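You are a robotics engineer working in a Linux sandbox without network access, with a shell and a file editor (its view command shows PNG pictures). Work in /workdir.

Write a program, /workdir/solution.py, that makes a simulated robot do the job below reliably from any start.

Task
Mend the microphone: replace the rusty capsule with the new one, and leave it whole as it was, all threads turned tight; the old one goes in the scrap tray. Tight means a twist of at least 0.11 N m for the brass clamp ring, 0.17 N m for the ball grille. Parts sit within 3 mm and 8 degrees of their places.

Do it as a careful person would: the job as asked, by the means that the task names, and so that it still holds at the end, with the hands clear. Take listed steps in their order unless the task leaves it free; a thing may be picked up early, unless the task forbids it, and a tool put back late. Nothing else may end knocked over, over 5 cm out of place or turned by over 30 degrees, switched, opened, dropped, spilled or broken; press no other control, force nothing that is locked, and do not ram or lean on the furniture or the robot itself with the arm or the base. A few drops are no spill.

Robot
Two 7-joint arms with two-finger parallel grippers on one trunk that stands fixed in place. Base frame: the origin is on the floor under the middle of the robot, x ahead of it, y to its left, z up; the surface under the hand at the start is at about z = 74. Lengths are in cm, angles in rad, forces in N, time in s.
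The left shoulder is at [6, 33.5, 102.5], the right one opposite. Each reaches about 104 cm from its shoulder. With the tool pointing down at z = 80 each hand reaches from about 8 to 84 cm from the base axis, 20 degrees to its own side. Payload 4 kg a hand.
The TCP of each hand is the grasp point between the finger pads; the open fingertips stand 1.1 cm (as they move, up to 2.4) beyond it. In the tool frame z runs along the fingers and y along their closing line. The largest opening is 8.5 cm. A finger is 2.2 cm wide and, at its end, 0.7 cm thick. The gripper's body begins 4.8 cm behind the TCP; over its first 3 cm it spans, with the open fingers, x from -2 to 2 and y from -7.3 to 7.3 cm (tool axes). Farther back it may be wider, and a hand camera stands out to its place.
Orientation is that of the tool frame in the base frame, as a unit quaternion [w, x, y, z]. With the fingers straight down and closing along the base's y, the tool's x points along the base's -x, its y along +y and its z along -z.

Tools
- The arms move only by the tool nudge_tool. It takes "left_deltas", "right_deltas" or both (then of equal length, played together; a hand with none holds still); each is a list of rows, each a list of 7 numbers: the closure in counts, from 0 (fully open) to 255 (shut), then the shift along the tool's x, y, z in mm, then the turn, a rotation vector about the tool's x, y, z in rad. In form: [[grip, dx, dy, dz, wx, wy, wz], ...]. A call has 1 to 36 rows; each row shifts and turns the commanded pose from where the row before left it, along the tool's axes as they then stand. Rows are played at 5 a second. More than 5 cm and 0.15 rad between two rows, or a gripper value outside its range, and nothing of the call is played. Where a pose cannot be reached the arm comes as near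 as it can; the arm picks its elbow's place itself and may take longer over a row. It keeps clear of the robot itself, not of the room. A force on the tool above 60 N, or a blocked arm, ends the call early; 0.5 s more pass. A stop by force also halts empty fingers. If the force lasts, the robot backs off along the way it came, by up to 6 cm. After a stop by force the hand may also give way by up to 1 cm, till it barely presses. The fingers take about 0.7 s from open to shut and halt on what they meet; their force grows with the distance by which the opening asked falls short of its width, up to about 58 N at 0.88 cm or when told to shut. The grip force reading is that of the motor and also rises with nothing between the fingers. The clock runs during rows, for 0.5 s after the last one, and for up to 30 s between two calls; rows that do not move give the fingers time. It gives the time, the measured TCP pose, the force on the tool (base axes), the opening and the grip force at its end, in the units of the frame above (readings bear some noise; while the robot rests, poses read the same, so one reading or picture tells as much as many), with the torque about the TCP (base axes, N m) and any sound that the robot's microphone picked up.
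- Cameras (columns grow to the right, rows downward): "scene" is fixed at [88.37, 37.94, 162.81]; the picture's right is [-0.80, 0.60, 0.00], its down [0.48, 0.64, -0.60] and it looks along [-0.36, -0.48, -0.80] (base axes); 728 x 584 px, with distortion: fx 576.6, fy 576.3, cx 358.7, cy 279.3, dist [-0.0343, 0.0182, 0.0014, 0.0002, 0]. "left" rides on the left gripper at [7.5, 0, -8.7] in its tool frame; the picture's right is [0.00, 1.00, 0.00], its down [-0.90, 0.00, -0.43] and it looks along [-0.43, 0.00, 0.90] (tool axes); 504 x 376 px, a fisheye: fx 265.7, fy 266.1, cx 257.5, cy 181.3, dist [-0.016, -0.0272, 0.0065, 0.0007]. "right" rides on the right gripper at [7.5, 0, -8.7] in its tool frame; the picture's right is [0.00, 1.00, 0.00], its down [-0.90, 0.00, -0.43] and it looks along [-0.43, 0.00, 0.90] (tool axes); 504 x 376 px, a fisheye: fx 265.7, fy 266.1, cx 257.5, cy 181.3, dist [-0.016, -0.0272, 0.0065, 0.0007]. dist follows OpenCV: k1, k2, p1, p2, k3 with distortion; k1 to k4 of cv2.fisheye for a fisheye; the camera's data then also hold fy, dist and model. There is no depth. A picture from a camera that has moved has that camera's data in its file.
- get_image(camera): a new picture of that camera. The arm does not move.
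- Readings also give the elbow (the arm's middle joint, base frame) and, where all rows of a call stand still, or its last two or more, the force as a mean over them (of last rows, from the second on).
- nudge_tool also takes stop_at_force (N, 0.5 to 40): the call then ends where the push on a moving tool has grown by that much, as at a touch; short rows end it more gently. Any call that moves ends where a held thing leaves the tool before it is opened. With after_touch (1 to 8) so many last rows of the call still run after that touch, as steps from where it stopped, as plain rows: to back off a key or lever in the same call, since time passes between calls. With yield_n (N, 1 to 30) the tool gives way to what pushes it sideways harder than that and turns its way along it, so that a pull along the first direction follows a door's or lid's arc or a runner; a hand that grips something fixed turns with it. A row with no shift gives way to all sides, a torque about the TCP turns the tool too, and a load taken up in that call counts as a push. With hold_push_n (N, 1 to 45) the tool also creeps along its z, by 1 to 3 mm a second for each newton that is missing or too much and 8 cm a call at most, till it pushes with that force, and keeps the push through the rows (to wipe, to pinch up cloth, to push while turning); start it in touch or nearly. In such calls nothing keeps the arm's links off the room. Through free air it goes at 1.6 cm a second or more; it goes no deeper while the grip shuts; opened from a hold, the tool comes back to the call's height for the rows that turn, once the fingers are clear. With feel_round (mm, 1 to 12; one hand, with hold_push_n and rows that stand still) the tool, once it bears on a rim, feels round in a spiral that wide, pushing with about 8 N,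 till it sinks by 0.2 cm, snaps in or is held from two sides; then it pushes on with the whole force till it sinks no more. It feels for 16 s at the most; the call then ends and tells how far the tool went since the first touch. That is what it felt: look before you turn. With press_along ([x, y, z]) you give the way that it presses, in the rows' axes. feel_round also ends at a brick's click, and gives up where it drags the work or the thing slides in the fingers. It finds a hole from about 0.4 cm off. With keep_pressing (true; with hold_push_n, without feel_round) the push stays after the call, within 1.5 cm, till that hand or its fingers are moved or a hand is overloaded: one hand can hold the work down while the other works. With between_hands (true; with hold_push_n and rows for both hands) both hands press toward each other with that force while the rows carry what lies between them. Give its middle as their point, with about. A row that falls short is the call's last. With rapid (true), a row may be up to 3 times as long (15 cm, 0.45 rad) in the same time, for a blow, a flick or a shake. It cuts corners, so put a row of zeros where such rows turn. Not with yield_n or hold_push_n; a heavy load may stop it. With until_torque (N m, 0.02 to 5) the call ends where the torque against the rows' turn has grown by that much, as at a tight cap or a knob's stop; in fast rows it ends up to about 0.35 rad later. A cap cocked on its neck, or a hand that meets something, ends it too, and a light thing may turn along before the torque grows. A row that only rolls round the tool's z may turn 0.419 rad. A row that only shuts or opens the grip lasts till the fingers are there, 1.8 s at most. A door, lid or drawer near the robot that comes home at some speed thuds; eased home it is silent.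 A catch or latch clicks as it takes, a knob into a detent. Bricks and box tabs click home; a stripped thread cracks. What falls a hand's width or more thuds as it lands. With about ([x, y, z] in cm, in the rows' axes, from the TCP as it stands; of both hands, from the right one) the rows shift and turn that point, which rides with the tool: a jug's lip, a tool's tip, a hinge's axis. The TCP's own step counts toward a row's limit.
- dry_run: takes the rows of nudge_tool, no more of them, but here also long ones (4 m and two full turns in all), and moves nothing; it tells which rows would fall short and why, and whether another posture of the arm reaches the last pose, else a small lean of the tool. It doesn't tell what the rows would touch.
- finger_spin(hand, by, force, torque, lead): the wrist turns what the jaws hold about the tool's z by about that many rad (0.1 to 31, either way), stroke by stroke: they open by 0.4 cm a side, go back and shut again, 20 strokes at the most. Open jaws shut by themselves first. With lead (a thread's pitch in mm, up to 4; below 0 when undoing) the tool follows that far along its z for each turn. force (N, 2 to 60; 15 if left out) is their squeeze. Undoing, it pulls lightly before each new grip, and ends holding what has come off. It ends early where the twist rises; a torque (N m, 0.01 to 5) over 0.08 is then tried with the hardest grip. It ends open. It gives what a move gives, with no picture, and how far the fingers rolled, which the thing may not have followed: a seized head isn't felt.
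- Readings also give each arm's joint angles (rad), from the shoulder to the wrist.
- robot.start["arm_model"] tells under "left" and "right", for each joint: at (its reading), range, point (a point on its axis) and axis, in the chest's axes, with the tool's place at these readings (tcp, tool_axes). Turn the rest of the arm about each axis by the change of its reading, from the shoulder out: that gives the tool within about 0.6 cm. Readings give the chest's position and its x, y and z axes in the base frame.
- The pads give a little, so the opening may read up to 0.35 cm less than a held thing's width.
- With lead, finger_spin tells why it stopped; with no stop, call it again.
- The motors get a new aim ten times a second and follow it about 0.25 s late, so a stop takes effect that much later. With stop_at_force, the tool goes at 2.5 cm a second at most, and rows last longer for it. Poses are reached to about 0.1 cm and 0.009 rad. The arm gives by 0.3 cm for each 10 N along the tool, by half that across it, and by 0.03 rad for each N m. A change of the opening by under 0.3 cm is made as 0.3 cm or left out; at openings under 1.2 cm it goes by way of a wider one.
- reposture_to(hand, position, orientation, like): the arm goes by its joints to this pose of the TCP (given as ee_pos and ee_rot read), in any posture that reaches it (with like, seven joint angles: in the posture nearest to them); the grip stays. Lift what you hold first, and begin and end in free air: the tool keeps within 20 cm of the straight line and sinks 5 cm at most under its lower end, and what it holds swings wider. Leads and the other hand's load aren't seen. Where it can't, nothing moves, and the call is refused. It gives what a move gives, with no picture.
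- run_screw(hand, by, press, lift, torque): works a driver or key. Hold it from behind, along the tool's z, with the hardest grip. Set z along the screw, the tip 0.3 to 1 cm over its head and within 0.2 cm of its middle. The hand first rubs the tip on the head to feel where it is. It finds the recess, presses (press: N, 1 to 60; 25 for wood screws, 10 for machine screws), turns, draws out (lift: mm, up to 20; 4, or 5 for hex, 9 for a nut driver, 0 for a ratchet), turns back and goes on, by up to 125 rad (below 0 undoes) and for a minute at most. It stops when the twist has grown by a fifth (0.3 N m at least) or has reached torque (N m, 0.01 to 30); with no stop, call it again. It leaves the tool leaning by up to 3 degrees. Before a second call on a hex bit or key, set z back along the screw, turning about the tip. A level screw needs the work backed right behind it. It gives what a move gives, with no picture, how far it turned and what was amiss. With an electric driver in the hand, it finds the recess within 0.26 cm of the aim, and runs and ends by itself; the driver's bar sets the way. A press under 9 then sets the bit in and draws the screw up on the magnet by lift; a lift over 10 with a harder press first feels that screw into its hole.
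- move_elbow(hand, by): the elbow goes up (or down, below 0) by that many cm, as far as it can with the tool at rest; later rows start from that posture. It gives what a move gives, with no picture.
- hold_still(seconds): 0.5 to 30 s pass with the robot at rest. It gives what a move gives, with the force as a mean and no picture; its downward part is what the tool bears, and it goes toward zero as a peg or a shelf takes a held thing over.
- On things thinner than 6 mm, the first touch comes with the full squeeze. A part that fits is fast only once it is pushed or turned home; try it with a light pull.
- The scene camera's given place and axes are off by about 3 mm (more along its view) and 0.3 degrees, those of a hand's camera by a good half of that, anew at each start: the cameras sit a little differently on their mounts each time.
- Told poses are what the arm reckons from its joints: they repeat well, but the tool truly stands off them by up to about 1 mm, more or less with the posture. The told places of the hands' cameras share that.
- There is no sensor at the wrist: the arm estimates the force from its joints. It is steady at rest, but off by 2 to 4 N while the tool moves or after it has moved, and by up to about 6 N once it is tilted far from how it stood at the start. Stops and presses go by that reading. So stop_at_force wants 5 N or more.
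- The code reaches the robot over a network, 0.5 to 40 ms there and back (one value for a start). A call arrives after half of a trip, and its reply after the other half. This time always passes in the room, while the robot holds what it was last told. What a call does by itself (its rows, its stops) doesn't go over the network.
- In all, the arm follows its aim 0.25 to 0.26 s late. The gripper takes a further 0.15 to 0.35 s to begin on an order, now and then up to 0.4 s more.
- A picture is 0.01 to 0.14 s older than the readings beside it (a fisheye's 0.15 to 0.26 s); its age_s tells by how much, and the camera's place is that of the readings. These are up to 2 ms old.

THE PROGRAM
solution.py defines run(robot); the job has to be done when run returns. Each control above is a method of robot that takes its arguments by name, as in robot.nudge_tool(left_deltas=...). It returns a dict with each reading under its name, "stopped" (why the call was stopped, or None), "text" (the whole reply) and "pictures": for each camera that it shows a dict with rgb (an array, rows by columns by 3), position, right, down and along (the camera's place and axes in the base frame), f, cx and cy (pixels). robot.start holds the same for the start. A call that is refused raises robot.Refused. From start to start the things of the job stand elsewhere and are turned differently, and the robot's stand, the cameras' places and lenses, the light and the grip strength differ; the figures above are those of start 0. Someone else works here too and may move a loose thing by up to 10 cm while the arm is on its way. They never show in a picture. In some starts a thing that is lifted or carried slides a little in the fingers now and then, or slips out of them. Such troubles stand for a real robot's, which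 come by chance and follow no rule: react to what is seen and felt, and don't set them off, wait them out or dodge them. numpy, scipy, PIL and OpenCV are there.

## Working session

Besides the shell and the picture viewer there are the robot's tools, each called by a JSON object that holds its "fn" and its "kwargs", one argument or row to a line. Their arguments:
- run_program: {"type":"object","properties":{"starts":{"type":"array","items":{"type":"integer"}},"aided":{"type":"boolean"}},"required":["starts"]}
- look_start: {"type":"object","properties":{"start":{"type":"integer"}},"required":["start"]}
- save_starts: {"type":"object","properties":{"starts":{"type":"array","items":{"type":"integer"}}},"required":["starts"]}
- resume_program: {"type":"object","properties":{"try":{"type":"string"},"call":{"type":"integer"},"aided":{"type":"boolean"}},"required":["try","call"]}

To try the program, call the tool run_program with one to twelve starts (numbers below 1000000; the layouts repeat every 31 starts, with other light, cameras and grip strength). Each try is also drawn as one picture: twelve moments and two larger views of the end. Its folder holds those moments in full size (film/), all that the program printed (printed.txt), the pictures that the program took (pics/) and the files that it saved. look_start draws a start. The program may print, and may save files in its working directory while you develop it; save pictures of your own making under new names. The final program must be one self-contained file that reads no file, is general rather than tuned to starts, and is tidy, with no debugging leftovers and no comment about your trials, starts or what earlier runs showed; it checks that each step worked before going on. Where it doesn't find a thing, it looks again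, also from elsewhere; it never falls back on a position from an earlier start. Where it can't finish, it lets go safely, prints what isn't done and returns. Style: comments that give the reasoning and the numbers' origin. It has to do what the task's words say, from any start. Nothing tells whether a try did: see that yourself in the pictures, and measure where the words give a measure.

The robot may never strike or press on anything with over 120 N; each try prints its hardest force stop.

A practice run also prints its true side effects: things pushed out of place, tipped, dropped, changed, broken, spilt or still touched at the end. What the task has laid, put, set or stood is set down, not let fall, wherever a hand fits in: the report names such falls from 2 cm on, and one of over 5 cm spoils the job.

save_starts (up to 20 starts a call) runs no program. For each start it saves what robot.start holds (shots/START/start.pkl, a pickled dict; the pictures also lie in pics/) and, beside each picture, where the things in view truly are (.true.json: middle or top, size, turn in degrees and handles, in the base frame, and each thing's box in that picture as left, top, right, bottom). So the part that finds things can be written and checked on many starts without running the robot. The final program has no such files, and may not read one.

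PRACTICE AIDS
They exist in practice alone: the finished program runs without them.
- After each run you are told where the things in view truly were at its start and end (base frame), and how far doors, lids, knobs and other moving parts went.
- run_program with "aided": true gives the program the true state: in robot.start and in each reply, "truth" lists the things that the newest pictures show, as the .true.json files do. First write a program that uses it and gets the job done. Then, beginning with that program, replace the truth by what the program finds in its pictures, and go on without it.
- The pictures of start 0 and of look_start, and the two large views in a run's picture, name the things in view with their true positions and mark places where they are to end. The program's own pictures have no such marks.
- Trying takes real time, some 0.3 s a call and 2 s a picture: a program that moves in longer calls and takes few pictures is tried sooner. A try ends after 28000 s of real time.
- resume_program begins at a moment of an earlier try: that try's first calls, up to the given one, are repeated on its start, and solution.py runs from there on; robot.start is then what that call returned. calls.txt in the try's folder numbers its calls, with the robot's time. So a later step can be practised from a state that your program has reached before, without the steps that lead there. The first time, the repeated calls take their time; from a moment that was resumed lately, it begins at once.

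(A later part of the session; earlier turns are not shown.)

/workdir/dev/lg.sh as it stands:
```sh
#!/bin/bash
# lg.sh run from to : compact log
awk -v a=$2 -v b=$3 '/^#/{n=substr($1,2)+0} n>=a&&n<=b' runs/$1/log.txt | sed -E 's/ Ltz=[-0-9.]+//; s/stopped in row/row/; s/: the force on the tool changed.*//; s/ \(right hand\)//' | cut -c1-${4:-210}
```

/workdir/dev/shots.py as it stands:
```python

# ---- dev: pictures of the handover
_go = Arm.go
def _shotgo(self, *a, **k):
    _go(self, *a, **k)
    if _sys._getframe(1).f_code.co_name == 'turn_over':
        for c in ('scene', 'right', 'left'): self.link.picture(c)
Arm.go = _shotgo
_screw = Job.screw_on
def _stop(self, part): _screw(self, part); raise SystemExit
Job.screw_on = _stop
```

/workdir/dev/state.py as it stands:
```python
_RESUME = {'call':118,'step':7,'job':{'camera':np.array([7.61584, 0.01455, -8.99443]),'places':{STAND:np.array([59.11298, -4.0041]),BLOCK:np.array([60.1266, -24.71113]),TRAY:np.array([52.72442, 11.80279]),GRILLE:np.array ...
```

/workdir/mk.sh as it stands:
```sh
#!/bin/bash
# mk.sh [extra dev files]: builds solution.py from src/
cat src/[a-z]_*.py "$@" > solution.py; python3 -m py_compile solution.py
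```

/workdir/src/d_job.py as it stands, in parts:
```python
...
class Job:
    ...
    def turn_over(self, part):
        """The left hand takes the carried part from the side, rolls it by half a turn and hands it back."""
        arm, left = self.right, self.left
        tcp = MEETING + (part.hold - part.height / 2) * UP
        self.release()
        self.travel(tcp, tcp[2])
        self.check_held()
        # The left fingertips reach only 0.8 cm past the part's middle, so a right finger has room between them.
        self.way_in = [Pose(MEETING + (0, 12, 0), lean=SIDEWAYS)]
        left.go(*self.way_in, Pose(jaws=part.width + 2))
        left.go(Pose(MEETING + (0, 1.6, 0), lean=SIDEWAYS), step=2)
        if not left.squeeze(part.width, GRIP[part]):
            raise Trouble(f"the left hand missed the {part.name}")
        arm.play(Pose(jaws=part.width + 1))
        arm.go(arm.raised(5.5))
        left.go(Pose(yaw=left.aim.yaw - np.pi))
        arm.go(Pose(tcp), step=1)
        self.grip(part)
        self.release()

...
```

```bash
cd /workdir; dev/lg.sh 040_start233 124 170 420 | grep -v "^ "; grep -n "fell\|short" runs/040_start233/log.txt | cut -c1-600 | head
```

```text
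#124 t=258.2 (9) mount:ring/fetch:ring/grip:ring R p=[54.41,-18.39,76.6] j7=0.17 f=[1.2,-0.6,-2.2] tz=-0.04 w=3.17 ff=41.7 Lz=83.25 Lfz=-4.9 TRUTH R[54.4,-18.4,74.7]y78t180
#125 t=259.1 (6) mount:ring/fetch:ring R p=[54.35,-18.36,79.61] j7=0.17 f=[3.1,0.6,-1.9] tz=-0.08 w=3.17 ff=41.6 Lz=83.25 Lfz=-4.9 TRUTH R[54.4,-18.4,77.7]y78t180 H[59.1,-4.0,82.0]y90t0
#126 t=259.9 (4) mount:ring/fetch:ring/turn_over:ring/release/press_handle L p=[59.04,-3.89,83.25] j7=2.67 f=[-2.4,-2.5,-4.9] tz=0.67 w=3.17 ff=41.6 TRUTH H[59.0,-4.0,82.0]y90t0
#127 t=261.4 (8) mount:ring/fetch:ring/turn_over:ring/release L p=[59.05,-3.89,83.26] j7=2.67 f=[-2.1,-2.6,-4.9] tz=0.67 w=8.51 ff=0.1 TRUTH N[59.0,-4.0,89.3]y107t0
#128 t=266.1 (17) mount:ring/fetch:ring/turn_over:ring/release L p=[44.98,42.03,115.02] j7=1.77 f=[-0.7,-0.7,1.2] tz=-0.04 w=8.51 ff=0.1 TRUTH R[54.4,-18.3,77.7]y78t180
#129 t=269.6 (14) mount:ring/fetch:ring/turn_over:ring/travel R p=[45.92,-8.1,116.88] j7=-0.56 f=[2.6,-0.8,0.3] tz=-0.07 w=3.17 ff=41.3 Lz=114.99 Lfz=1.5 TRUTH R[46.0,-8.1,115.0]y48t180
#130 t=273.6 (13) mount:ring/fetch:ring/turn_over:ring L p=[45.99,3.96,114.96] j7=2.44 f=[-1.9,-3.1,-3.4] tz=0.51 w=5.25 ff=0.1 TRUTH R[46.1,-8.1,115.0]y48t180
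#131 PIC scene mount:ring/fetch:ring/turn_over:ring 
#132 PIC right mount:ring/fetch:ring/turn_over:ring 
#133 PIC left mount:ring/fetch:ring/turn_over:ring 
#134 t=276.5 (7) mount:ring/fetch:ring/turn_over:ring L p=[45.94,-6.44,114.99] j7=2.48 f=[-2.6,-2.8,-4.3] tz=0.55 w=5.25 ff=0.1
#135 PIC scene mount:ring/fetch:ring/turn_over:ring 
#136 PIC right mount:ring/fetch:ring/turn_over:ring 
#137 PIC left mount:ring/fetch:ring/turn_over:ring 
#138 t=278.7 (4) mount:ring/fetch:ring/turn_over:ring L p=[46.03,-6.36,114.96] j7=2.48 f=[-1.3,-3.4,-4.7] tz=0.7 w=3.14 ff=41.5 TRUTH R[46.0,-8.1,115.0]y48t180
#139 t=279.8 (4) mount:ring/fetch:ring/turn_over:ring R p=[45.96,-8.13,116.87] j7=-0.56 f=[0.7,0.8,-1.9] tz=-0.01 w=4.22 ff=0.2 Lz=114.96 Lfz=-3.8 TRUTH R[45.9,-8.2,115.0]y48t180
#140 t=280.8 (3) mount:ring/fetch:ring/turn_over:ring R p=[45.99,-8.05,122.38] j7=-0.56 f=[2.1,-0.1,-1.3] tz=-0.03 w=4.22 ff=0.0 Lz=114.96 Lfz=-3.8
#141 PIC scene mount:ring/fetch:ring/turn_over:ring 
#142 PIC right mount:ring/fetch:ring/turn_over:ring 
#143 PIC left mount:ring/fetch:ring/turn_over:ring 
#144 t=290.4 (33) mount:ring/fetch:ring/turn_over:ring L p=[46.01,-6.41,114.94] j7=3.06 f=[-2.4,-3.9,-3.5] tz=0.64 w=3.14 ff=42.7 TRUTH R[46.0,-8.2,114.9]y132t7
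PRINT Trouble: the left arm fell short.
#145 PIC scene  R[46.0,-8.1,114.9]y132t7
#146 PIC right  
#147 PIC left  R[46.0,-8.2,115.0]y132t7
#148 t=293.5 (7) recover:ring R p=[45.99,-8.08,122.37] j7=-0.56 f=[1.1,0.2,-1.9] tz=-0.06 w=4.22 ff=0.0 Lz=114.95 Lfz=-3.5 TRUTH R[46.0,-8.2,114.9]y132t7
#149 t=295.2 (5) recover:ring/release L p=[45.98,-6.39,114.95] j7=3.06 f=[-2.4,-3.9,-3.5] tz=0.64 w=8.51 ff=0.1 {heard: thud} TRUTH R[43.3,-8.0,75.4]y120t31 L[32.6,-5.9,87.3]y89t0
#150 t=296.0 (2) recover:ring/release L p=[46.06,-5.08,114.87] j7=3.06 f=[-1.2,-4.3,-4.2] tz=0.44 w=8.51 ff=0.0
PRINT Trouble: the left arm fell short.
#151 PIC scene  
#152 PIC right  
#153 PIC left  
#154 t=299.1 (5) recover:ring R p=[45.99,-8.07,122.37] j7=-0.56 f=[1.7,0.0,-1.7] tz=-0.07 w=4.22 ff=0.0 Lz=114.87 Lfz=-4.5
#155 t=299.8 (2) recover:ring/release L p=[46.03,-5.06,114.87] j7=3.06 f=[-1.2,-4.1,-4.5] tz=0.42 w=8.51 ff=0.1
#156 t=307.2 (18) recover:ring/release L p=[44.76,42.03,114.93] j7=1.18 f=[-0.7,-0.8,0.5] tz=-0.02 w=8.51 ff=0.1
#157 t=308.5 (3) recover:ring R p=[45.99,-8.08,122.37] j7=-0.56 f=[2.5,0.8,-2.9] tz=-0.06 w=6.24 ff=0.2 Lz=114.92 Lfz=1.3
#158 t=309.9 (3) recover:ring/travel R p=[45.98,-8.12,110.02] j7=-0.56 f=[2.9,0.4,-0.6] tz=-0.09 w=6.24 ff=0.0 Lz=114.93 Lfz=0.5
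#159 t=315.8 (13) mount:ring/steady/calibrate/travel R p=[59.21,-4.06,94.53] j7=2.38 f=[0.6,-1.1,-0.8] tz=-0.1 w=8.51 ff=0.1 Lz=114.92 Lfz=0.3
#160 PIC right mount:ring/steady/calibrate 
#161 t=320.4 (9) mount:ring/steady/calibrate/travel R p=[58.92,-4.0,94.4] j7=-0.47 f=[3.4,-0.2,-0.1] tz=-0.11 w=8.51 ff=0.0 Lz=114.92 Lfz=0.3
#162 PIC right mount:ring/steady/calibrate 
#163 t=324.2 (9) mount:ring/steady L p=[59.07,8.14,96.11] j7=1.45 f=[-2.3,-1.6,-3.9] tz=0.55 w=8.51 ff=0.0
#164 PIC right mount:ring/steady 
#165 t=326.0 (4) mount:ring/steady L p=[59.03,1.17,84.8] j7=1.59 f=[-1.5,-3.3,-3.8] tz=0.48 w=8.51 ff=0.0
#166 PIC right mount:ring/steady 
#167 t=328.8 (7) mount:ring/steady L p=[59.03,-3.89,83.36] j7=1.61 f=[-1.6,-3.3,-4.0] tz=0.57 w=3.8 ff=0.0
#168 t=330.2 (5) mount:ring/steady L p=[59.03,-3.89,83.36] j7=1.61 f=[-1.7,-3.4,-3.7] tz=0.59 w=3.17 ff=42.0
#169 PIC right mount:ring/steady 
#170 t=332.3 (8) mount:ring/fetch:ring/search/travel R p=[45.93,-8.13,95.56] j7=-0.53 f=[1.8,0.2,-1.0] tz=-0.03 w=8.51 ff=0.1 Lz=83.36 Lfz=-3.0
33:PRINT Trouble: the left arm fell short.
40:PRINT Trouble: the left arm fell short.
```

```bash
cd /workdir; sed -i 's/left.go(Pose(yaw=left.aim.yaw - np.pi))/left.go(Pose(yaw=left.aim.yaw + np.pi))/' src/d_job.py; ./mk.sh dev/log.py dev/state.py dev/shots.py; cd runs/040_start233; python3 ../../dev/mont.py p135.pkl p136.pkl p137.pkl p141.pkl p142.pkl p143.pkl -c 3 -s 0.8 -o ../../v/a.png
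```

```text
(no output)
```

View /workdir/v/a.png

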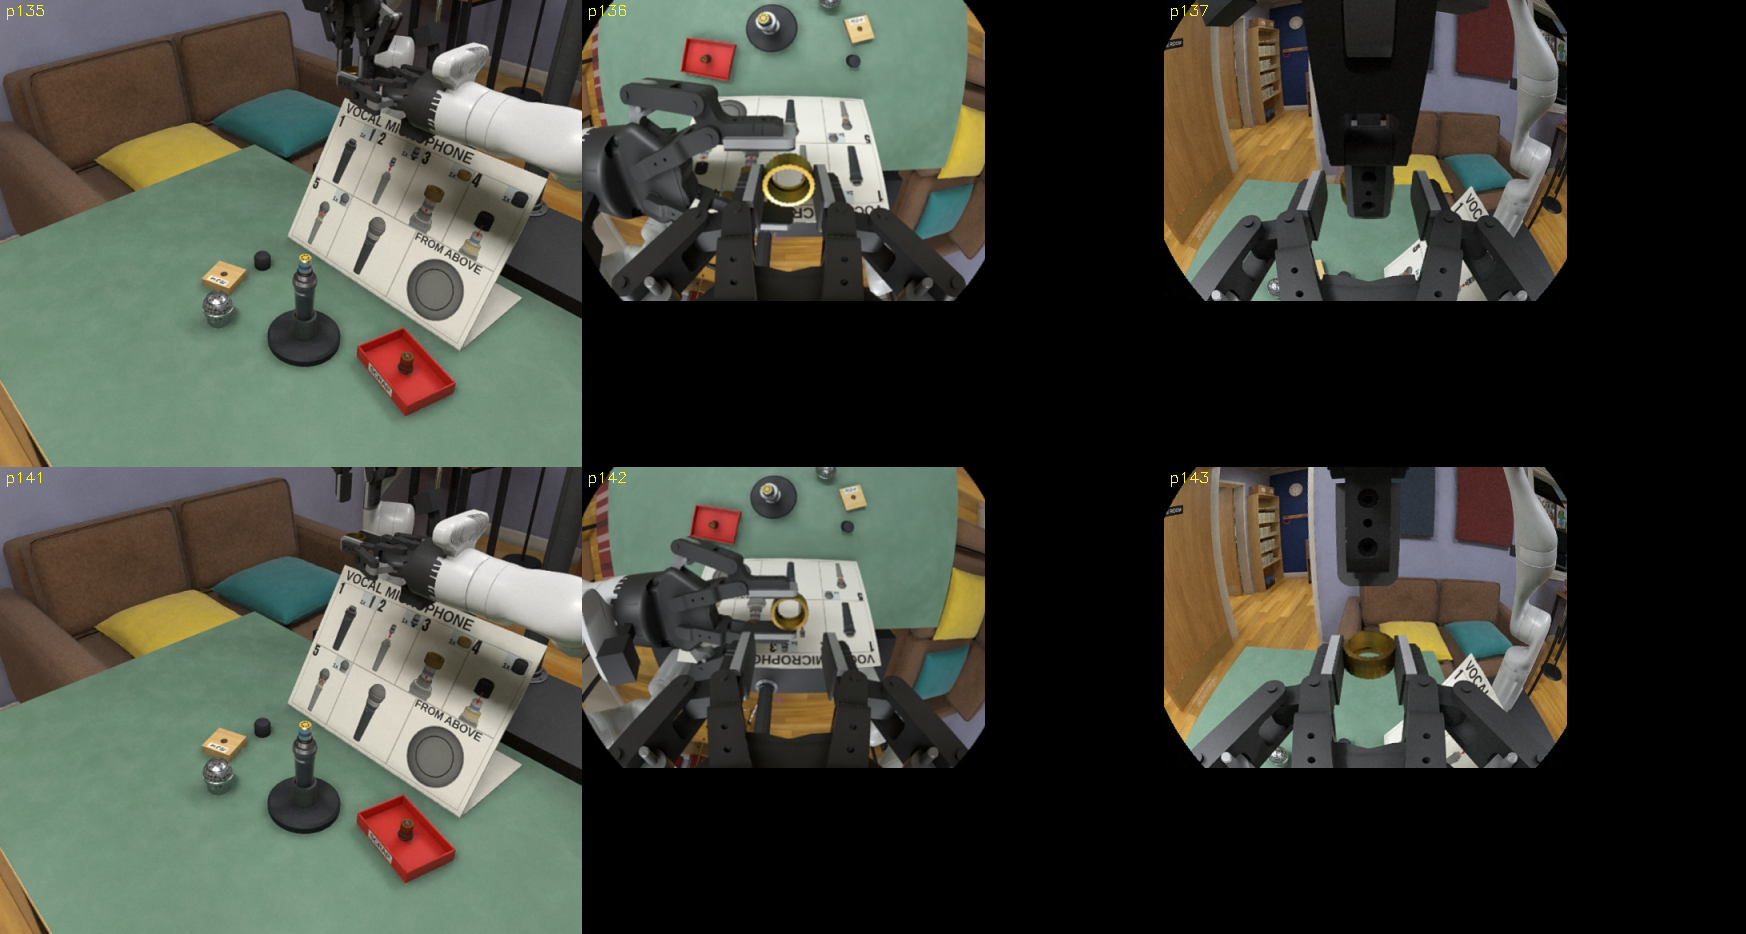

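{"fn": "resume_program", "kwargs": {
  "try": "038_start233",
  "call": 118,
  "aided": true
}}

```text
start 233: the program ran to its end; ended at 435 s after 116 calls; force stops 0; side effects: mr handle is still touched; picture: runs/041_start233/film.png
truly, at the start (base frame, cm): new capsule middle [60.0, -24.6, 76.7], turned 111.0 degrees; ball grille middle [59.0, -4.0, 89.7], turned 90.0 degrees; scrap tray top [52.7, 11.8, 74.4], turned 75.0 degrees; microphone leaflet middle [32.6, -5.9, 87.3], turned 90.0 degrees; scrap tray middle [52.7, 11.8, 75.2], turned 75.0 degrees; microphone handle middle [59.0, -4.0, 82.0], turned 90.0 degrees; capsule block middle [60.0, -24.6, 74.9], turned 111.0 degrees; service stand middle [59.0, -4.0, 76.8], turned 90.0 degrees
truly, at the end (base frame, cm): black pop filter middle [51.7, -23.4, 75.4], turned 63.0 degrees; new capsule middle [59.0, -4.0, 89.3], turned 107.0 degrees; brass clamp ring middle [59.0, -4.0, 88.3], turned -151.0 degrees; ball grille middle [66.8, -17.1, 76.9], turned 18.0 degrees; rusty capsule middle [52.5, 11.8, 76.2], turned 91.0 degrees; microphone handle middle [59.0, -4.0, 82.0], turned 90.0 degrees; service stand middle [59.0, -4.0, 76.8], turned 90.0 degrees; scrap tray middle [52.7, 11.8, 75.2], turned 75.0 degrees; capsule block middle [59.9, -24.6, 74.9], turned 111.0 degrees; microphone leaflet middle [32.6, -5.9, 87.3], turned 90.0 degrees
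Trouble: the clamp ring had fallen on its head, and has been turned over.
The clamp ring is tight: 0.47 N m after 13.2 rad.
real 955 s, cpu 2 s
```

```bash
cd /workdir; dev/lg.sh 041_start233 138 234 300 | grep -v "^ " | grep -v "PIC" | cut -c1-260
```

```text
#138 t=280.4 (6) mount:ring/fetch:ring/turn_over:ring L p=[46.0,-6.36,114.94] j7=2.48 f=[-1.1,-3.6,-4.8] tz=0.6 w=3.17 ff=41.3 TRUTH R[46.0,-8.1,115.0]y48t180
#139 t=281.6 (5) mount:ring/fetch:ring/turn_over:ring R p=[46.06,-8.04,116.93] j7=-0.56 f=[1.1,0.6,-0.9] tz=-0.13 w=4.22 ff=0.0 Lz=114.94 Lfz=-4.7 TRUTH R[45.9,-8.1,115.0]y48t179
#140 t=282.6 (4) mount:ring/fetch:ring/turn_over:ring R p=[46.09,-8.11,122.45] j7=-0.56 f=[3.7,-0.3,-0.4] tz=-0.01 w=4.22 ff=0.1 Lz=114.94 Lfz=-4.0 TRUTH R[46.0,-8.1,115.0]y48t179
#144 t=287.3 (17) mount:ring/fetch:ring/turn_over:ring L p=[45.93,-6.44,114.9] j7=-0.66 f=[-1.8,-2.4,-3.6] tz=0.61 w=3.14 ff=42.0 TRUTH R[45.9,-8.1,114.8]y128t0
#148 t=290.1 (7) mount:ring/fetch:ring/turn_over:ring R p=[46.07,-8.05,116.92] j7=-0.56 f=[0.9,0.8,-1.6] tz=-0.08 w=4.22 ff=0.1 Lz=114.91 Lfz=-3.6
#152 t=293.0 (9) mount:ring/fetch:ring/turn_over:ring/grip:ring R p=[46.07,-8.04,116.94] j7=-0.56 f=[0.8,0.9,-1.4] tz=-0.13 w=3.14 ff=41.2 Lz=114.91 Lfz=-3.4
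#153 t=294.6 (6) mount:ring/fetch:ring/turn_over:ring/release L p=[45.93,-6.45,114.91] j7=-0.65 f=[-1.8,-2.2,-3.4] tz=0.59 w=8.51 ff=0.1 TRUTH R[46.0,-8.1,114.8]y128t0
#154 t=302.3 (34) mount:ring/fetch:ring/turn_over:ring/release L p=[44.98,40.88,115.07] j7=1.58 f=[-1.0,-2.7,1.4] tz=0.01 w=8.51 ff=0.0 TRUTH R[45.9,-8.0,114.8]y128t0
#155 t=303.0 (3) mount:ring/fetch:ring/turn_over:ring/release L p=[45.0,42.04,115.07] j7=1.67 f=[-0.7,-2.5,0.7] tz=0.05 w=8.51 ff=0.1
PRINT Trouble: the clamp ring had fallen on its head, and has been turned over.
#159 t=306.1 (8) recover:ring R p=[46.02,-7.98,116.9] j7=-0.56 f=[1.5,-0.7,-0.2] tz=-0.11 w=3.14 ff=42.1 Lz=115.06 Lfz=0.5
#160 t=307.7 (8) recover:ring/park/travel R p=[56.16,-22.08,109.95] j7=-0.21 f=[2.8,-0.8,-1.3] tz=-0.04 w=3.14 ff=42.6 Lz=115.07 Lfz=0.4 TRUTH R[56.0,-22.1,107.9]y127t0
#162 t=309.7 (8) recover:ring/park R p=[69.97,-28.3,110.0] j7=-0.07 f=[2.2,0.7,-0.3] tz=-0.11 w=3.07 ff=41.8 Lz=115.07 Lfz=0.6 TRUTH R[70.1,-28.3,107.9]y124t5
#163 t=312.2 (13) recover:ring/park/set_down:ring R p=[70.03,-28.19,79.47] j7=-0.06 f=[1.3,0.0,-1.9] tz=-0.07 w=3.07 ff=41.6 Lz=115.06 Lfz=1.3 TRUTH R[69.9,-28.2,77.4]y124t0
#164 t=314.7 (12) recover:ring/park/set_down:ring R p=[70.07,-28.18,76.79] j7=-0.06 f=[1.4,-1.2,0.1] tz=-0.07 w=3.07 ff=41.9 Lz=115.06 Lfz=1.5 STOP row 10
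#165 t=316.0 (5) recover:ring/park/set_down:ring R p=[70.07,-28.18,76.79] j7=-0.06 f=[1.6,-1.3,-0.2] tz=-0.08 w=4.79 ff=0.1 Lz=115.06 Lfz=1.5
#166 t=322.6 (17) mount:ring/steady/calibrate/travel R p=[59.05,-4.04,94.49] j7=2.38 f=[1.5,1.1,-0.8] tz=-0.08 w=8.48 ff=0.0 Lz=115.06 Lfz=1.4
#168 t=327.2 (10) mount:ring/steady/calibrate/travel R p=[58.82,-3.96,94.48] j7=-0.47 f=[3.1,-1.1,-1.9] tz=-0.01 w=8.48 ff=0.1 Lz=115.06 Lfz=1.4
#170 t=331.1 (9) mount:ring/steady L p=[59.03,8.12,96.0] j7=2.24 f=[-1.9,-3.2,-4.3] tz=0.73 w=8.51 ff=0.1
#172 t=332.9 (3) mount:ring/steady L p=[59.0,1.15,84.75] j7=2.40 f=[-2.6,-3.1,-4.4] tz=0.7 w=8.51 ff=0.1
#174 t=335.9 (6) mount:ring/steady L p=[59.06,-3.86,83.31] j7=2.42 f=[-2.6,-4.1,-3.5] tz=0.7 w=3.76 ff=0.1
#175 t=337.0 (4) mount:ring/steady L p=[59.05,-3.85,83.31] j7=2.42 f=[-2.9,-3.9,-3.3] tz=0.76 w=3.17 ff=41.6 TRUTH N[59.1,-4.0,89.3]y107t0 H[59.1,-4.0,82.0]y90t0
#177 t=340.5 (13) mount:ring/fetch:ring/search/travel R p=[70.03,-28.08,95.51] j7=-0.05 f=[2.4,-0.2,-1.7] tz=-0.26 w=8.48 ff=0.1 Lz=83.31 Lfz=-3.8
#179 t=343.3 (11) mount:ring/fetch:ring/travel R p=[70.13,-28.23,80.72] j7=-0.05 f=[1.1,0.2,0.1] tz=0.02 w=8.48 ff=0.0 Lz=83.31 Lfz=-3.1
#181 t=346.3 (10) mount:ring/fetch:ring R p=[69.98,-28.21,76.57] j7=-0.05 f=[2.1,1.1,-1.5] tz=0.12 w=5.21 ff=0.0 Lz=83.31 Lfz=-3.2
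#182 t=347.9 (8) mount:ring/fetch:ring R p=[69.97,-28.22,76.67] j7=-0.05 f=[1.5,1.0,-1.3] tz=0.04 w=3.07 ff=20.2 Lz=83.31 Lfz=-3.1 TRUTH R[69.9,-28.3,74.7]y122t0
#183 t=350.7 (10) mount:ring/fetch:ring R p=[69.98,-28.21,76.59] j7=1.34 f=[1.9,-0.1,-0.7] tz=0.01 w=4.39 ff=0.1 Lz=83.31 Lfz=-3.0
#184 t=352.8 (10) mount:ring/fetch:ring/grip:ring R p=[69.96,-28.22,76.68] j7=1.33 f=[1.1,0.5,0.4] tz=-0.12 w=3.07 ff=41.9 Lz=83.31 Lfz=-3.5
#185 t=353.7 (5) mount:ring/fetch:ring R p=[69.88,-28.23,79.61] j7=1.34 f=[2.2,0.9,-0.4] tz=-0.1 w=3.07 ff=41.6 Lz=83.31 Lfz=-3.4 TRUTH R[69.8,-28.3,77.6]y122t0
#186 t=357.9 (27) mount:ring/screw_on:ring/lower_on:ring/travel R p=[58.97,-4.03,97.06] j7=2.39 f=[3.1,0.7,-0.2] tz=-0.15 w=3.04 ff=41.4 Lz=83.31 Lfz=-4.1 TRUTH R[59.0,-4.1,95.4]y-149t0
#188 t=359.2 (6) mount:ring/screw_on:ring/lower_on:ring R p=[59.07,-4.02,94.35] j7=2.37 f=[1.6,0.3,-0.4] tz=0.06 w=3.04 ff=41.4 Lz=83.31 Lfz=-4.0 TRUTH R[59.1,-4.1,92.7]y-149t0
#189 t=363.4 (26) mount:ring/screw_on:ring/lower_on:ring/sinks R p=[59.05,-3.95,90.17] j7=2.35 f=[2.7,-0.7,-1.0] tz=-0.14 w=3.04 ff=42.6 Lz=83.31 Lfz=-4.4 STOP row 17
#190 t=364.7 (7) mount:ring/screw_on:ring R p=[59.12,-4.05,90.5] j7=2.35 f=[3.6,0.4,-2.1] tz=-0.04 w=4.36 ff=0.0 Lz=83.31 Lfz=-4.3
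#191 t=366.6 (10) mount:ring/screw_on:ring/grip:ring R p=[59.14,-3.99,90.41] j7=2.35 f=[3.3,0.9,-3.0] tz=-0.07 w=3.04 ff=24.6 Lz=83.31 Lfz=-3.9 TRUTH H[59.0,-4.0,82.0]y90t0
#192 t=372.1 (47) mount:ring/screw_on:ring R p=[59.05,-3.92,90.32] j7=-2.31 f=[1.9,1.9,-0.6] tz=-0.08 w=3.04 ff=24.6 Lz=83.31 Lfz=-3.3 TRUTH N[59.0,-4.0,89.3]y107t0 R[59.0,-4.0,88.4]y-88t0
#193 t=373.5 (8) mount:ring/screw_on:ring R p=[59.06,-3.98,90.31] j7=-2.31 f=[1.6,-0.4,-0.8] tz=-0.08 w=4.39 ff=0.0 Lz=83.31 Lfz=-3.7 TRUTH N[59.1,-4.0,89.3]y107t0 R[59.1,-4.0,88.4]y-88t0 H[59.1,-4.0,82.0]y90t0
#194 t=375.3 (11) mount:ring/screw_on:ring/grip:ring R p=[59.05,-3.97,90.32] j7=-2.31 f=[1.6,-0.5,-0.9] tz=-0.09 w=3.04 ff=25.0 Lz=83.31 Lfz=-3.8
#195 t=376.6 (10) mount:ring/screw_on:ring R p=[59.04,-3.96,90.31] j7=-2.80 f=[1.6,-0.9,0.4] tz=-0.21 w=3.04 ff=25.0 Lz=83.31 Lfz=-3.4 TRUTH R[59.1,-4.0,88.4]y-119t0
#196 t=377.8 (6) mount:ring/screw_on:ring R p=[59.04,-3.96,90.31] j7=-2.80 f=[1.1,-0.9,0.4] tz=-0.22 w=4.39 ff=0.1 Lz=83.31 Lfz=-3.9
#197 t=383.5 (28) mount:ring/screw_on:ring R p=[59.06,-3.96,90.31] j7=2.25 f=[3.6,-0.5,-2.1] tz=-0.01 w=4.39 ff=0.0 Lz=83.31 Lfz=-3.7
#198 t=384.7 (7) mount:ring/screw_on:ring/grip:ring R p=[59.05,-3.95,90.28] j7=2.25 f=[3.5,-0.1,-1.8] tz=-0.08 w=3.14 ff=32.3 Lz=83.31 Lfz=-4.1
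#199 t=391.0 (44) mount:ring/screw_on:ring R p=[59.06,-3.98,90.19] j7=-2.29 f=[2.0,0.2,0.2] tz=-0.11 w=3.14 ff=32.9 Lz=83.31 Lfz=-3.6 TRUTH R[59.1,-4.0,88.3]y-51t0 H[59.0,-4.0,82.0]y90t0
#200 t=392.1 (6) mount:ring/screw_on:ring R p=[59.07,-3.98,90.19] j7=-2.29 f=[2.4,0.1,0.4] tz=-0.11 w=4.46 ff=0.0 Lz=83.31 Lfz=-3.4 TRUTH H[59.1,-4.0,82.0]y90t0
#201 t=393.3 (6) mount:ring/screw_on:ring/grip:ring R p=[59.06,-3.98,90.2] j7=-2.29 f=[2.4,0.1,0.4] tz=-0.09 w=3.14 ff=32.8 Lz=83.31 Lfz=-3.4
#202 t=394.6 (8) mount:ring/screw_on:ring R p=[59.06,-3.97,90.19] j7=-2.80 f=[1.6,-0.9,-0.7] tz=-0.11 w=3.14 ff=31.9 Lz=83.31 Lfz=-3.4 TRUTH R[59.1,-4.0,88.3]y-83t0
#203 t=395.8 (6) mount:ring/screw_on:ring R p=[59.06,-3.97,90.18] j7=-2.80 f=[1.7,-0.7,-1.1] tz=-0.13 w=4.46 ff=0.1 Lz=83.31 Lfz=-3.5
#204 t=399.3 (17) mount:ring/screw_on:ring R p=[59.06,-3.96,90.35] j7=-0.04 f=[0.9,-0.4,-1.5] tz=-0.04 w=4.46 ff=0.1 Lz=83.31 Lfz=-3.3
#205 t=400.6 (7) mount:ring/screw_on:ring/grip:ring R p=[59.04,-3.95,90.36] j7=-0.04 f=[1.2,-0.7,-1.9] tz=0.0 w=3.14 ff=32.5 Lz=83.31 Lfz=-3.7
#206 t=402.0 (9) mount:ring/screw_on:ring R p=[59.06,-3.96,90.35] j7=-0.56 f=[0.4,-0.9,2.1] tz=0.0 w=3.14 ff=32.4 Lz=83.31 Lfz=-3.9 TRUTH R[59.1,-4.0,88.3]y-117t0
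#207 t=403.3 (6) mount:ring/screw_on:ring R p=[59.09,-4.0,90.22] j7=-0.56 f=[1.6,-1.5,-0.5] tz=-0.02 w=4.36 ff=0.0 Lz=83.31 Lfz=-3.8 TRUTH H[59.0,-4.0,82.0]y90t0
#208 t=404.5 (6) mount:ring/screw_on:ring/grip:ring R p=[59.09,-3.98,90.23] j7=-0.56 f=[1.5,-1.6,-0.7] tz=-0.09 w=3.14 ff=32.4 Lz=83.31 Lfz=-4.0 TRUTH H[59.1,-4.0,82.0]y90t0
#209 t=405.8 (9) mount:ring/screw_on:ring R p=[59.1,-3.98,90.23] j7=-0.70 f=[1.4,-1.1,-0.4] tz=-0.02 w=3.14 ff=32.9 Lz=83.31 Lfz=-4.0 TRUTH R[59.1,-4.0,88.3]y-126t0
#210 t=406.9 (6) mount:ring/screw_on:ring R p=[59.1,-3.98,90.23] j7=-0.70 f=[1.4,-1.4,-0.5] tz=-0.07 w=4.36 ff=0.1 Lz=83.31 Lfz=-3.8
#211 t=408.1 (6) mount:ring/screw_on:ring/grip:ring R p=[59.1,-3.98,90.24] j7=-0.70 f=[1.4,-1.4,-0.7] tz=-0.07 w=3.14 ff=32.3 Lz=83.31 Lfz=-3.9
#212 t=409.4 (8) mount:ring/screw_on:ring R p=[59.09,-3.97,90.23] j7=-0.83 f=[0.7,-1.5,-0.2] tz=0.04 w=3.14 ff=32.5 Lz=83.31 Lfz=-3.9 TRUTH R[59.1,-4.0,88.3]y-134t0
#213 t=410.6 (5) mount:ring/screw_on:ring R p=[59.09,-3.97,90.24] j7=-0.83 f=[0.5,-1.0,-0.4] tz=-0.06 w=4.36 ff=0.1 Lz=83.31 Lfz=-3.9
#214 t=411.9 (7) mount:ring/screw_on:ring/grip:ring R p=[59.09,-3.97,90.24] j7=-0.83 f=[0.8,-1.1,-0.3] tz=-0.08 w=3.14 ff=32.8 Lz=83.31 Lfz=-3.9
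#215 t=413.2 (8) mount:ring/screw_on:ring R p=[59.09,-3.97,90.24] j7=-0.96 f=[1.3,-0.5,-2.4] tz=0.17 w=3.14 ff=32.7 Lz=83.31 Lfz=-3.7 TRUTH R[59.1,-4.0,88.3]y-142t0
#216 t=414.4 (5) mount:ring/screw_on:ring R p=[59.09,-3.97,90.24] j7=-0.97 f=[1.7,-0.8,-2.2] tz=-0.03 w=4.36 ff=0.2 Lz=83.31 Lfz=-3.8
#217 t=415.5 (6) mount:ring/screw_on:ring/grip:ring R p=[59.09,-3.97,90.24] j7=-0.97 f=[1.8,-0.8,-2.3] tz=-0.02 w=3.17 ff=32.2 Lz=83.31 Lfz=-3.9
#218 t=416.9 (8) mount:ring/screw_on:ring R p=[59.09,-3.96,90.24] j7=-1.09 f=[1.7,-0.4,-2.2] tz=0.06 w=3.17 ff=32.7 Lz=83.31 Lfz=-3.9 TRUTH N[59.1,-4.0,89.3]y106t0 R[59.1,-4.0,88.3]y-150t0
#219 t=418.0 (5) mount:ring/screw_on:ring R p=[59.14,-4.01,90.22] j7=-1.10 f=[1.4,-0.4,-1.6] tz=0.07 w=4.36 ff=0.0 Lz=83.31 Lfz=-4.3 TRUTH N[59.1,-4.0,89.3]y107t0 H[59.0,-4.0,82.0]y90t0
#220 t=419.8 (9) mount:ring/screw_on:ring/grip:ring R p=[59.14,-4.01,90.23] j7=-1.10 f=[1.4,-0.4,-1.5] tz=0.08 w=3.17 ff=32.0 Lz=83.31 Lfz=-4.3 TRUTH H[59.1,-4.0,82.0]y90t0
#221 t=421.2 (8) mount:ring/screw_on:ring R p=[59.1,-3.99,90.22] j7=-1.23 f=[2.3,0.1,-0.2] tz=0.02 w=3.17 ff=33.1 Lz=83.31 Lfz=-4.4 TRUTH N[59.0,-4.0,89.3]y106t0 R[59.0,-4.0,88.3]y-151t0 H[59.0,-4.0,82.0]y90t0
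#222 t=422.3 (5) mount:ring/screw_on:ring R p=[59.1,-3.99,90.22] j7=-1.24 f=[1.6,0.5,-0.3] tz=-0.19 w=4.36 ff=0.0 Lz=83.31 Lfz=-4.2 TRUTH N[59.1,-4.0,89.3]y107t0 R[59.1,-4.0,88.3]y-150t0
#223 t=423.5 (6) mount:ring/screw_on:ring/grip:ring R p=[59.1,-3.99,90.23] j7=-1.24 f=[1.6,0.6,-0.1] tz=-0.19 w=3.17 ff=32.8 Lz=83.31 Lfz=-4.2
#224 t=425.5 (12) mount:ring/screw_on:ring R p=[59.09,-3.98,90.24] j7=-1.37 f=[2.0,-0.3,-1.7] tz=-0.12 w=3.07 ff=24.5 Lz=83.31 Lfz=-4.0 TRUTH H[59.1,-4.0,82.0]y90t0
#225 t=426.6 (6) mount:ring/screw_on:ring R p=[59.09,-3.98,90.24] j7=-1.37 f=[1.9,-0.2,-1.7] tz=-0.09 w=4.39 ff=0.1 Lz=83.31 Lfz=-4.1
#226 t=428.3 (10) mount:ring/screw_on:ring/grip:ring R p=[59.09,-3.97,90.24] j7=-1.37 f=[2.1,-0.4,-1.9] tz=-0.07 w=3.07 ff=24.4 Lz=83.31 Lfz=-4.1
#227 t=429.7 (8) mount:ring/screw_on:ring R p=[59.08,-3.98,90.24] j7=-1.49 f=[1.7,-0.6,-0.5] tz=0.33 w=3.07 ff=25.5 Lz=83.31 Lfz=-4.5 TRUTH N[59.0,-4.0,89.3]y106t0 R[59.0,-4.0,88.3]y-151t0 H[59.0,-4.0,82.0]y90t0
#228 t=430.8 (6) mount:ring/screw_on:ring R p=[59.09,-3.98,90.25] j7=-1.50 f=[2.1,0.2,-1.0] tz=-0.06 w=4.46 ff=0.1 Lz=83.31 Lfz=-4.4 TRUTH N[59.1,-4.0,89.3]y107t0 R[59.1,-4.0,88.3]y-150t0 H[59.1,-4.0,82.0]y90t0
#229 t=431.9 (6) mount:ring/screw_on:ring/grip:ring R p=[59.09,-3.98,90.25] j7=-1.50 f=[1.9,0.1,-0.9] tz=-0.07 w=3.14 ff=32.6 Lz=83.31 Lfz=-4.3
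#230 t=434.0 (12) mount:ring/screw_on:ring R p=[59.1,-3.99,90.25] j7=-1.62 f=[0.9,1.4,-1.1] tz=0.22 w=3.17 ff=34.3 Lz=83.32 Lfz=-4.7 TRUTH N[59.1,-4.0,89.3]y106t0 R[59.1,-4.0,88.3]y-151t0
#231 t=435.2 (6) mount:ring/screw_on:ring R p=[59.18,-4.08,90.22] j7=-1.63 f=[2.0,0.3,-0.1] tz=-0.24 w=4.36 ff=0.0 Lz=83.31 Lfz=-3.0 TRUTH N[59.0,-4.0,89.3]y107t0 R[59.0,-4.0,88.3]y-151t0 H[59.0,-4.0,82.0]y90t0
PRINT The clamp ring is tight: 0.47 N m after 13.2 rad.
end scene 
end right 
end left 
PRINT real 955 s, cpu 2 s
```

```bash
cd /workdir; python3 dev/fake.py 0 && ./mk.sh dev/log.py
```

```text
The clamp ring is tight: 0.35 N m after 12.8 rad.
The ball grille is tight: 0.35 N m after 15.8 rad.
The microphone is mended.
ok 164 calls 28 pictures 356 s
```

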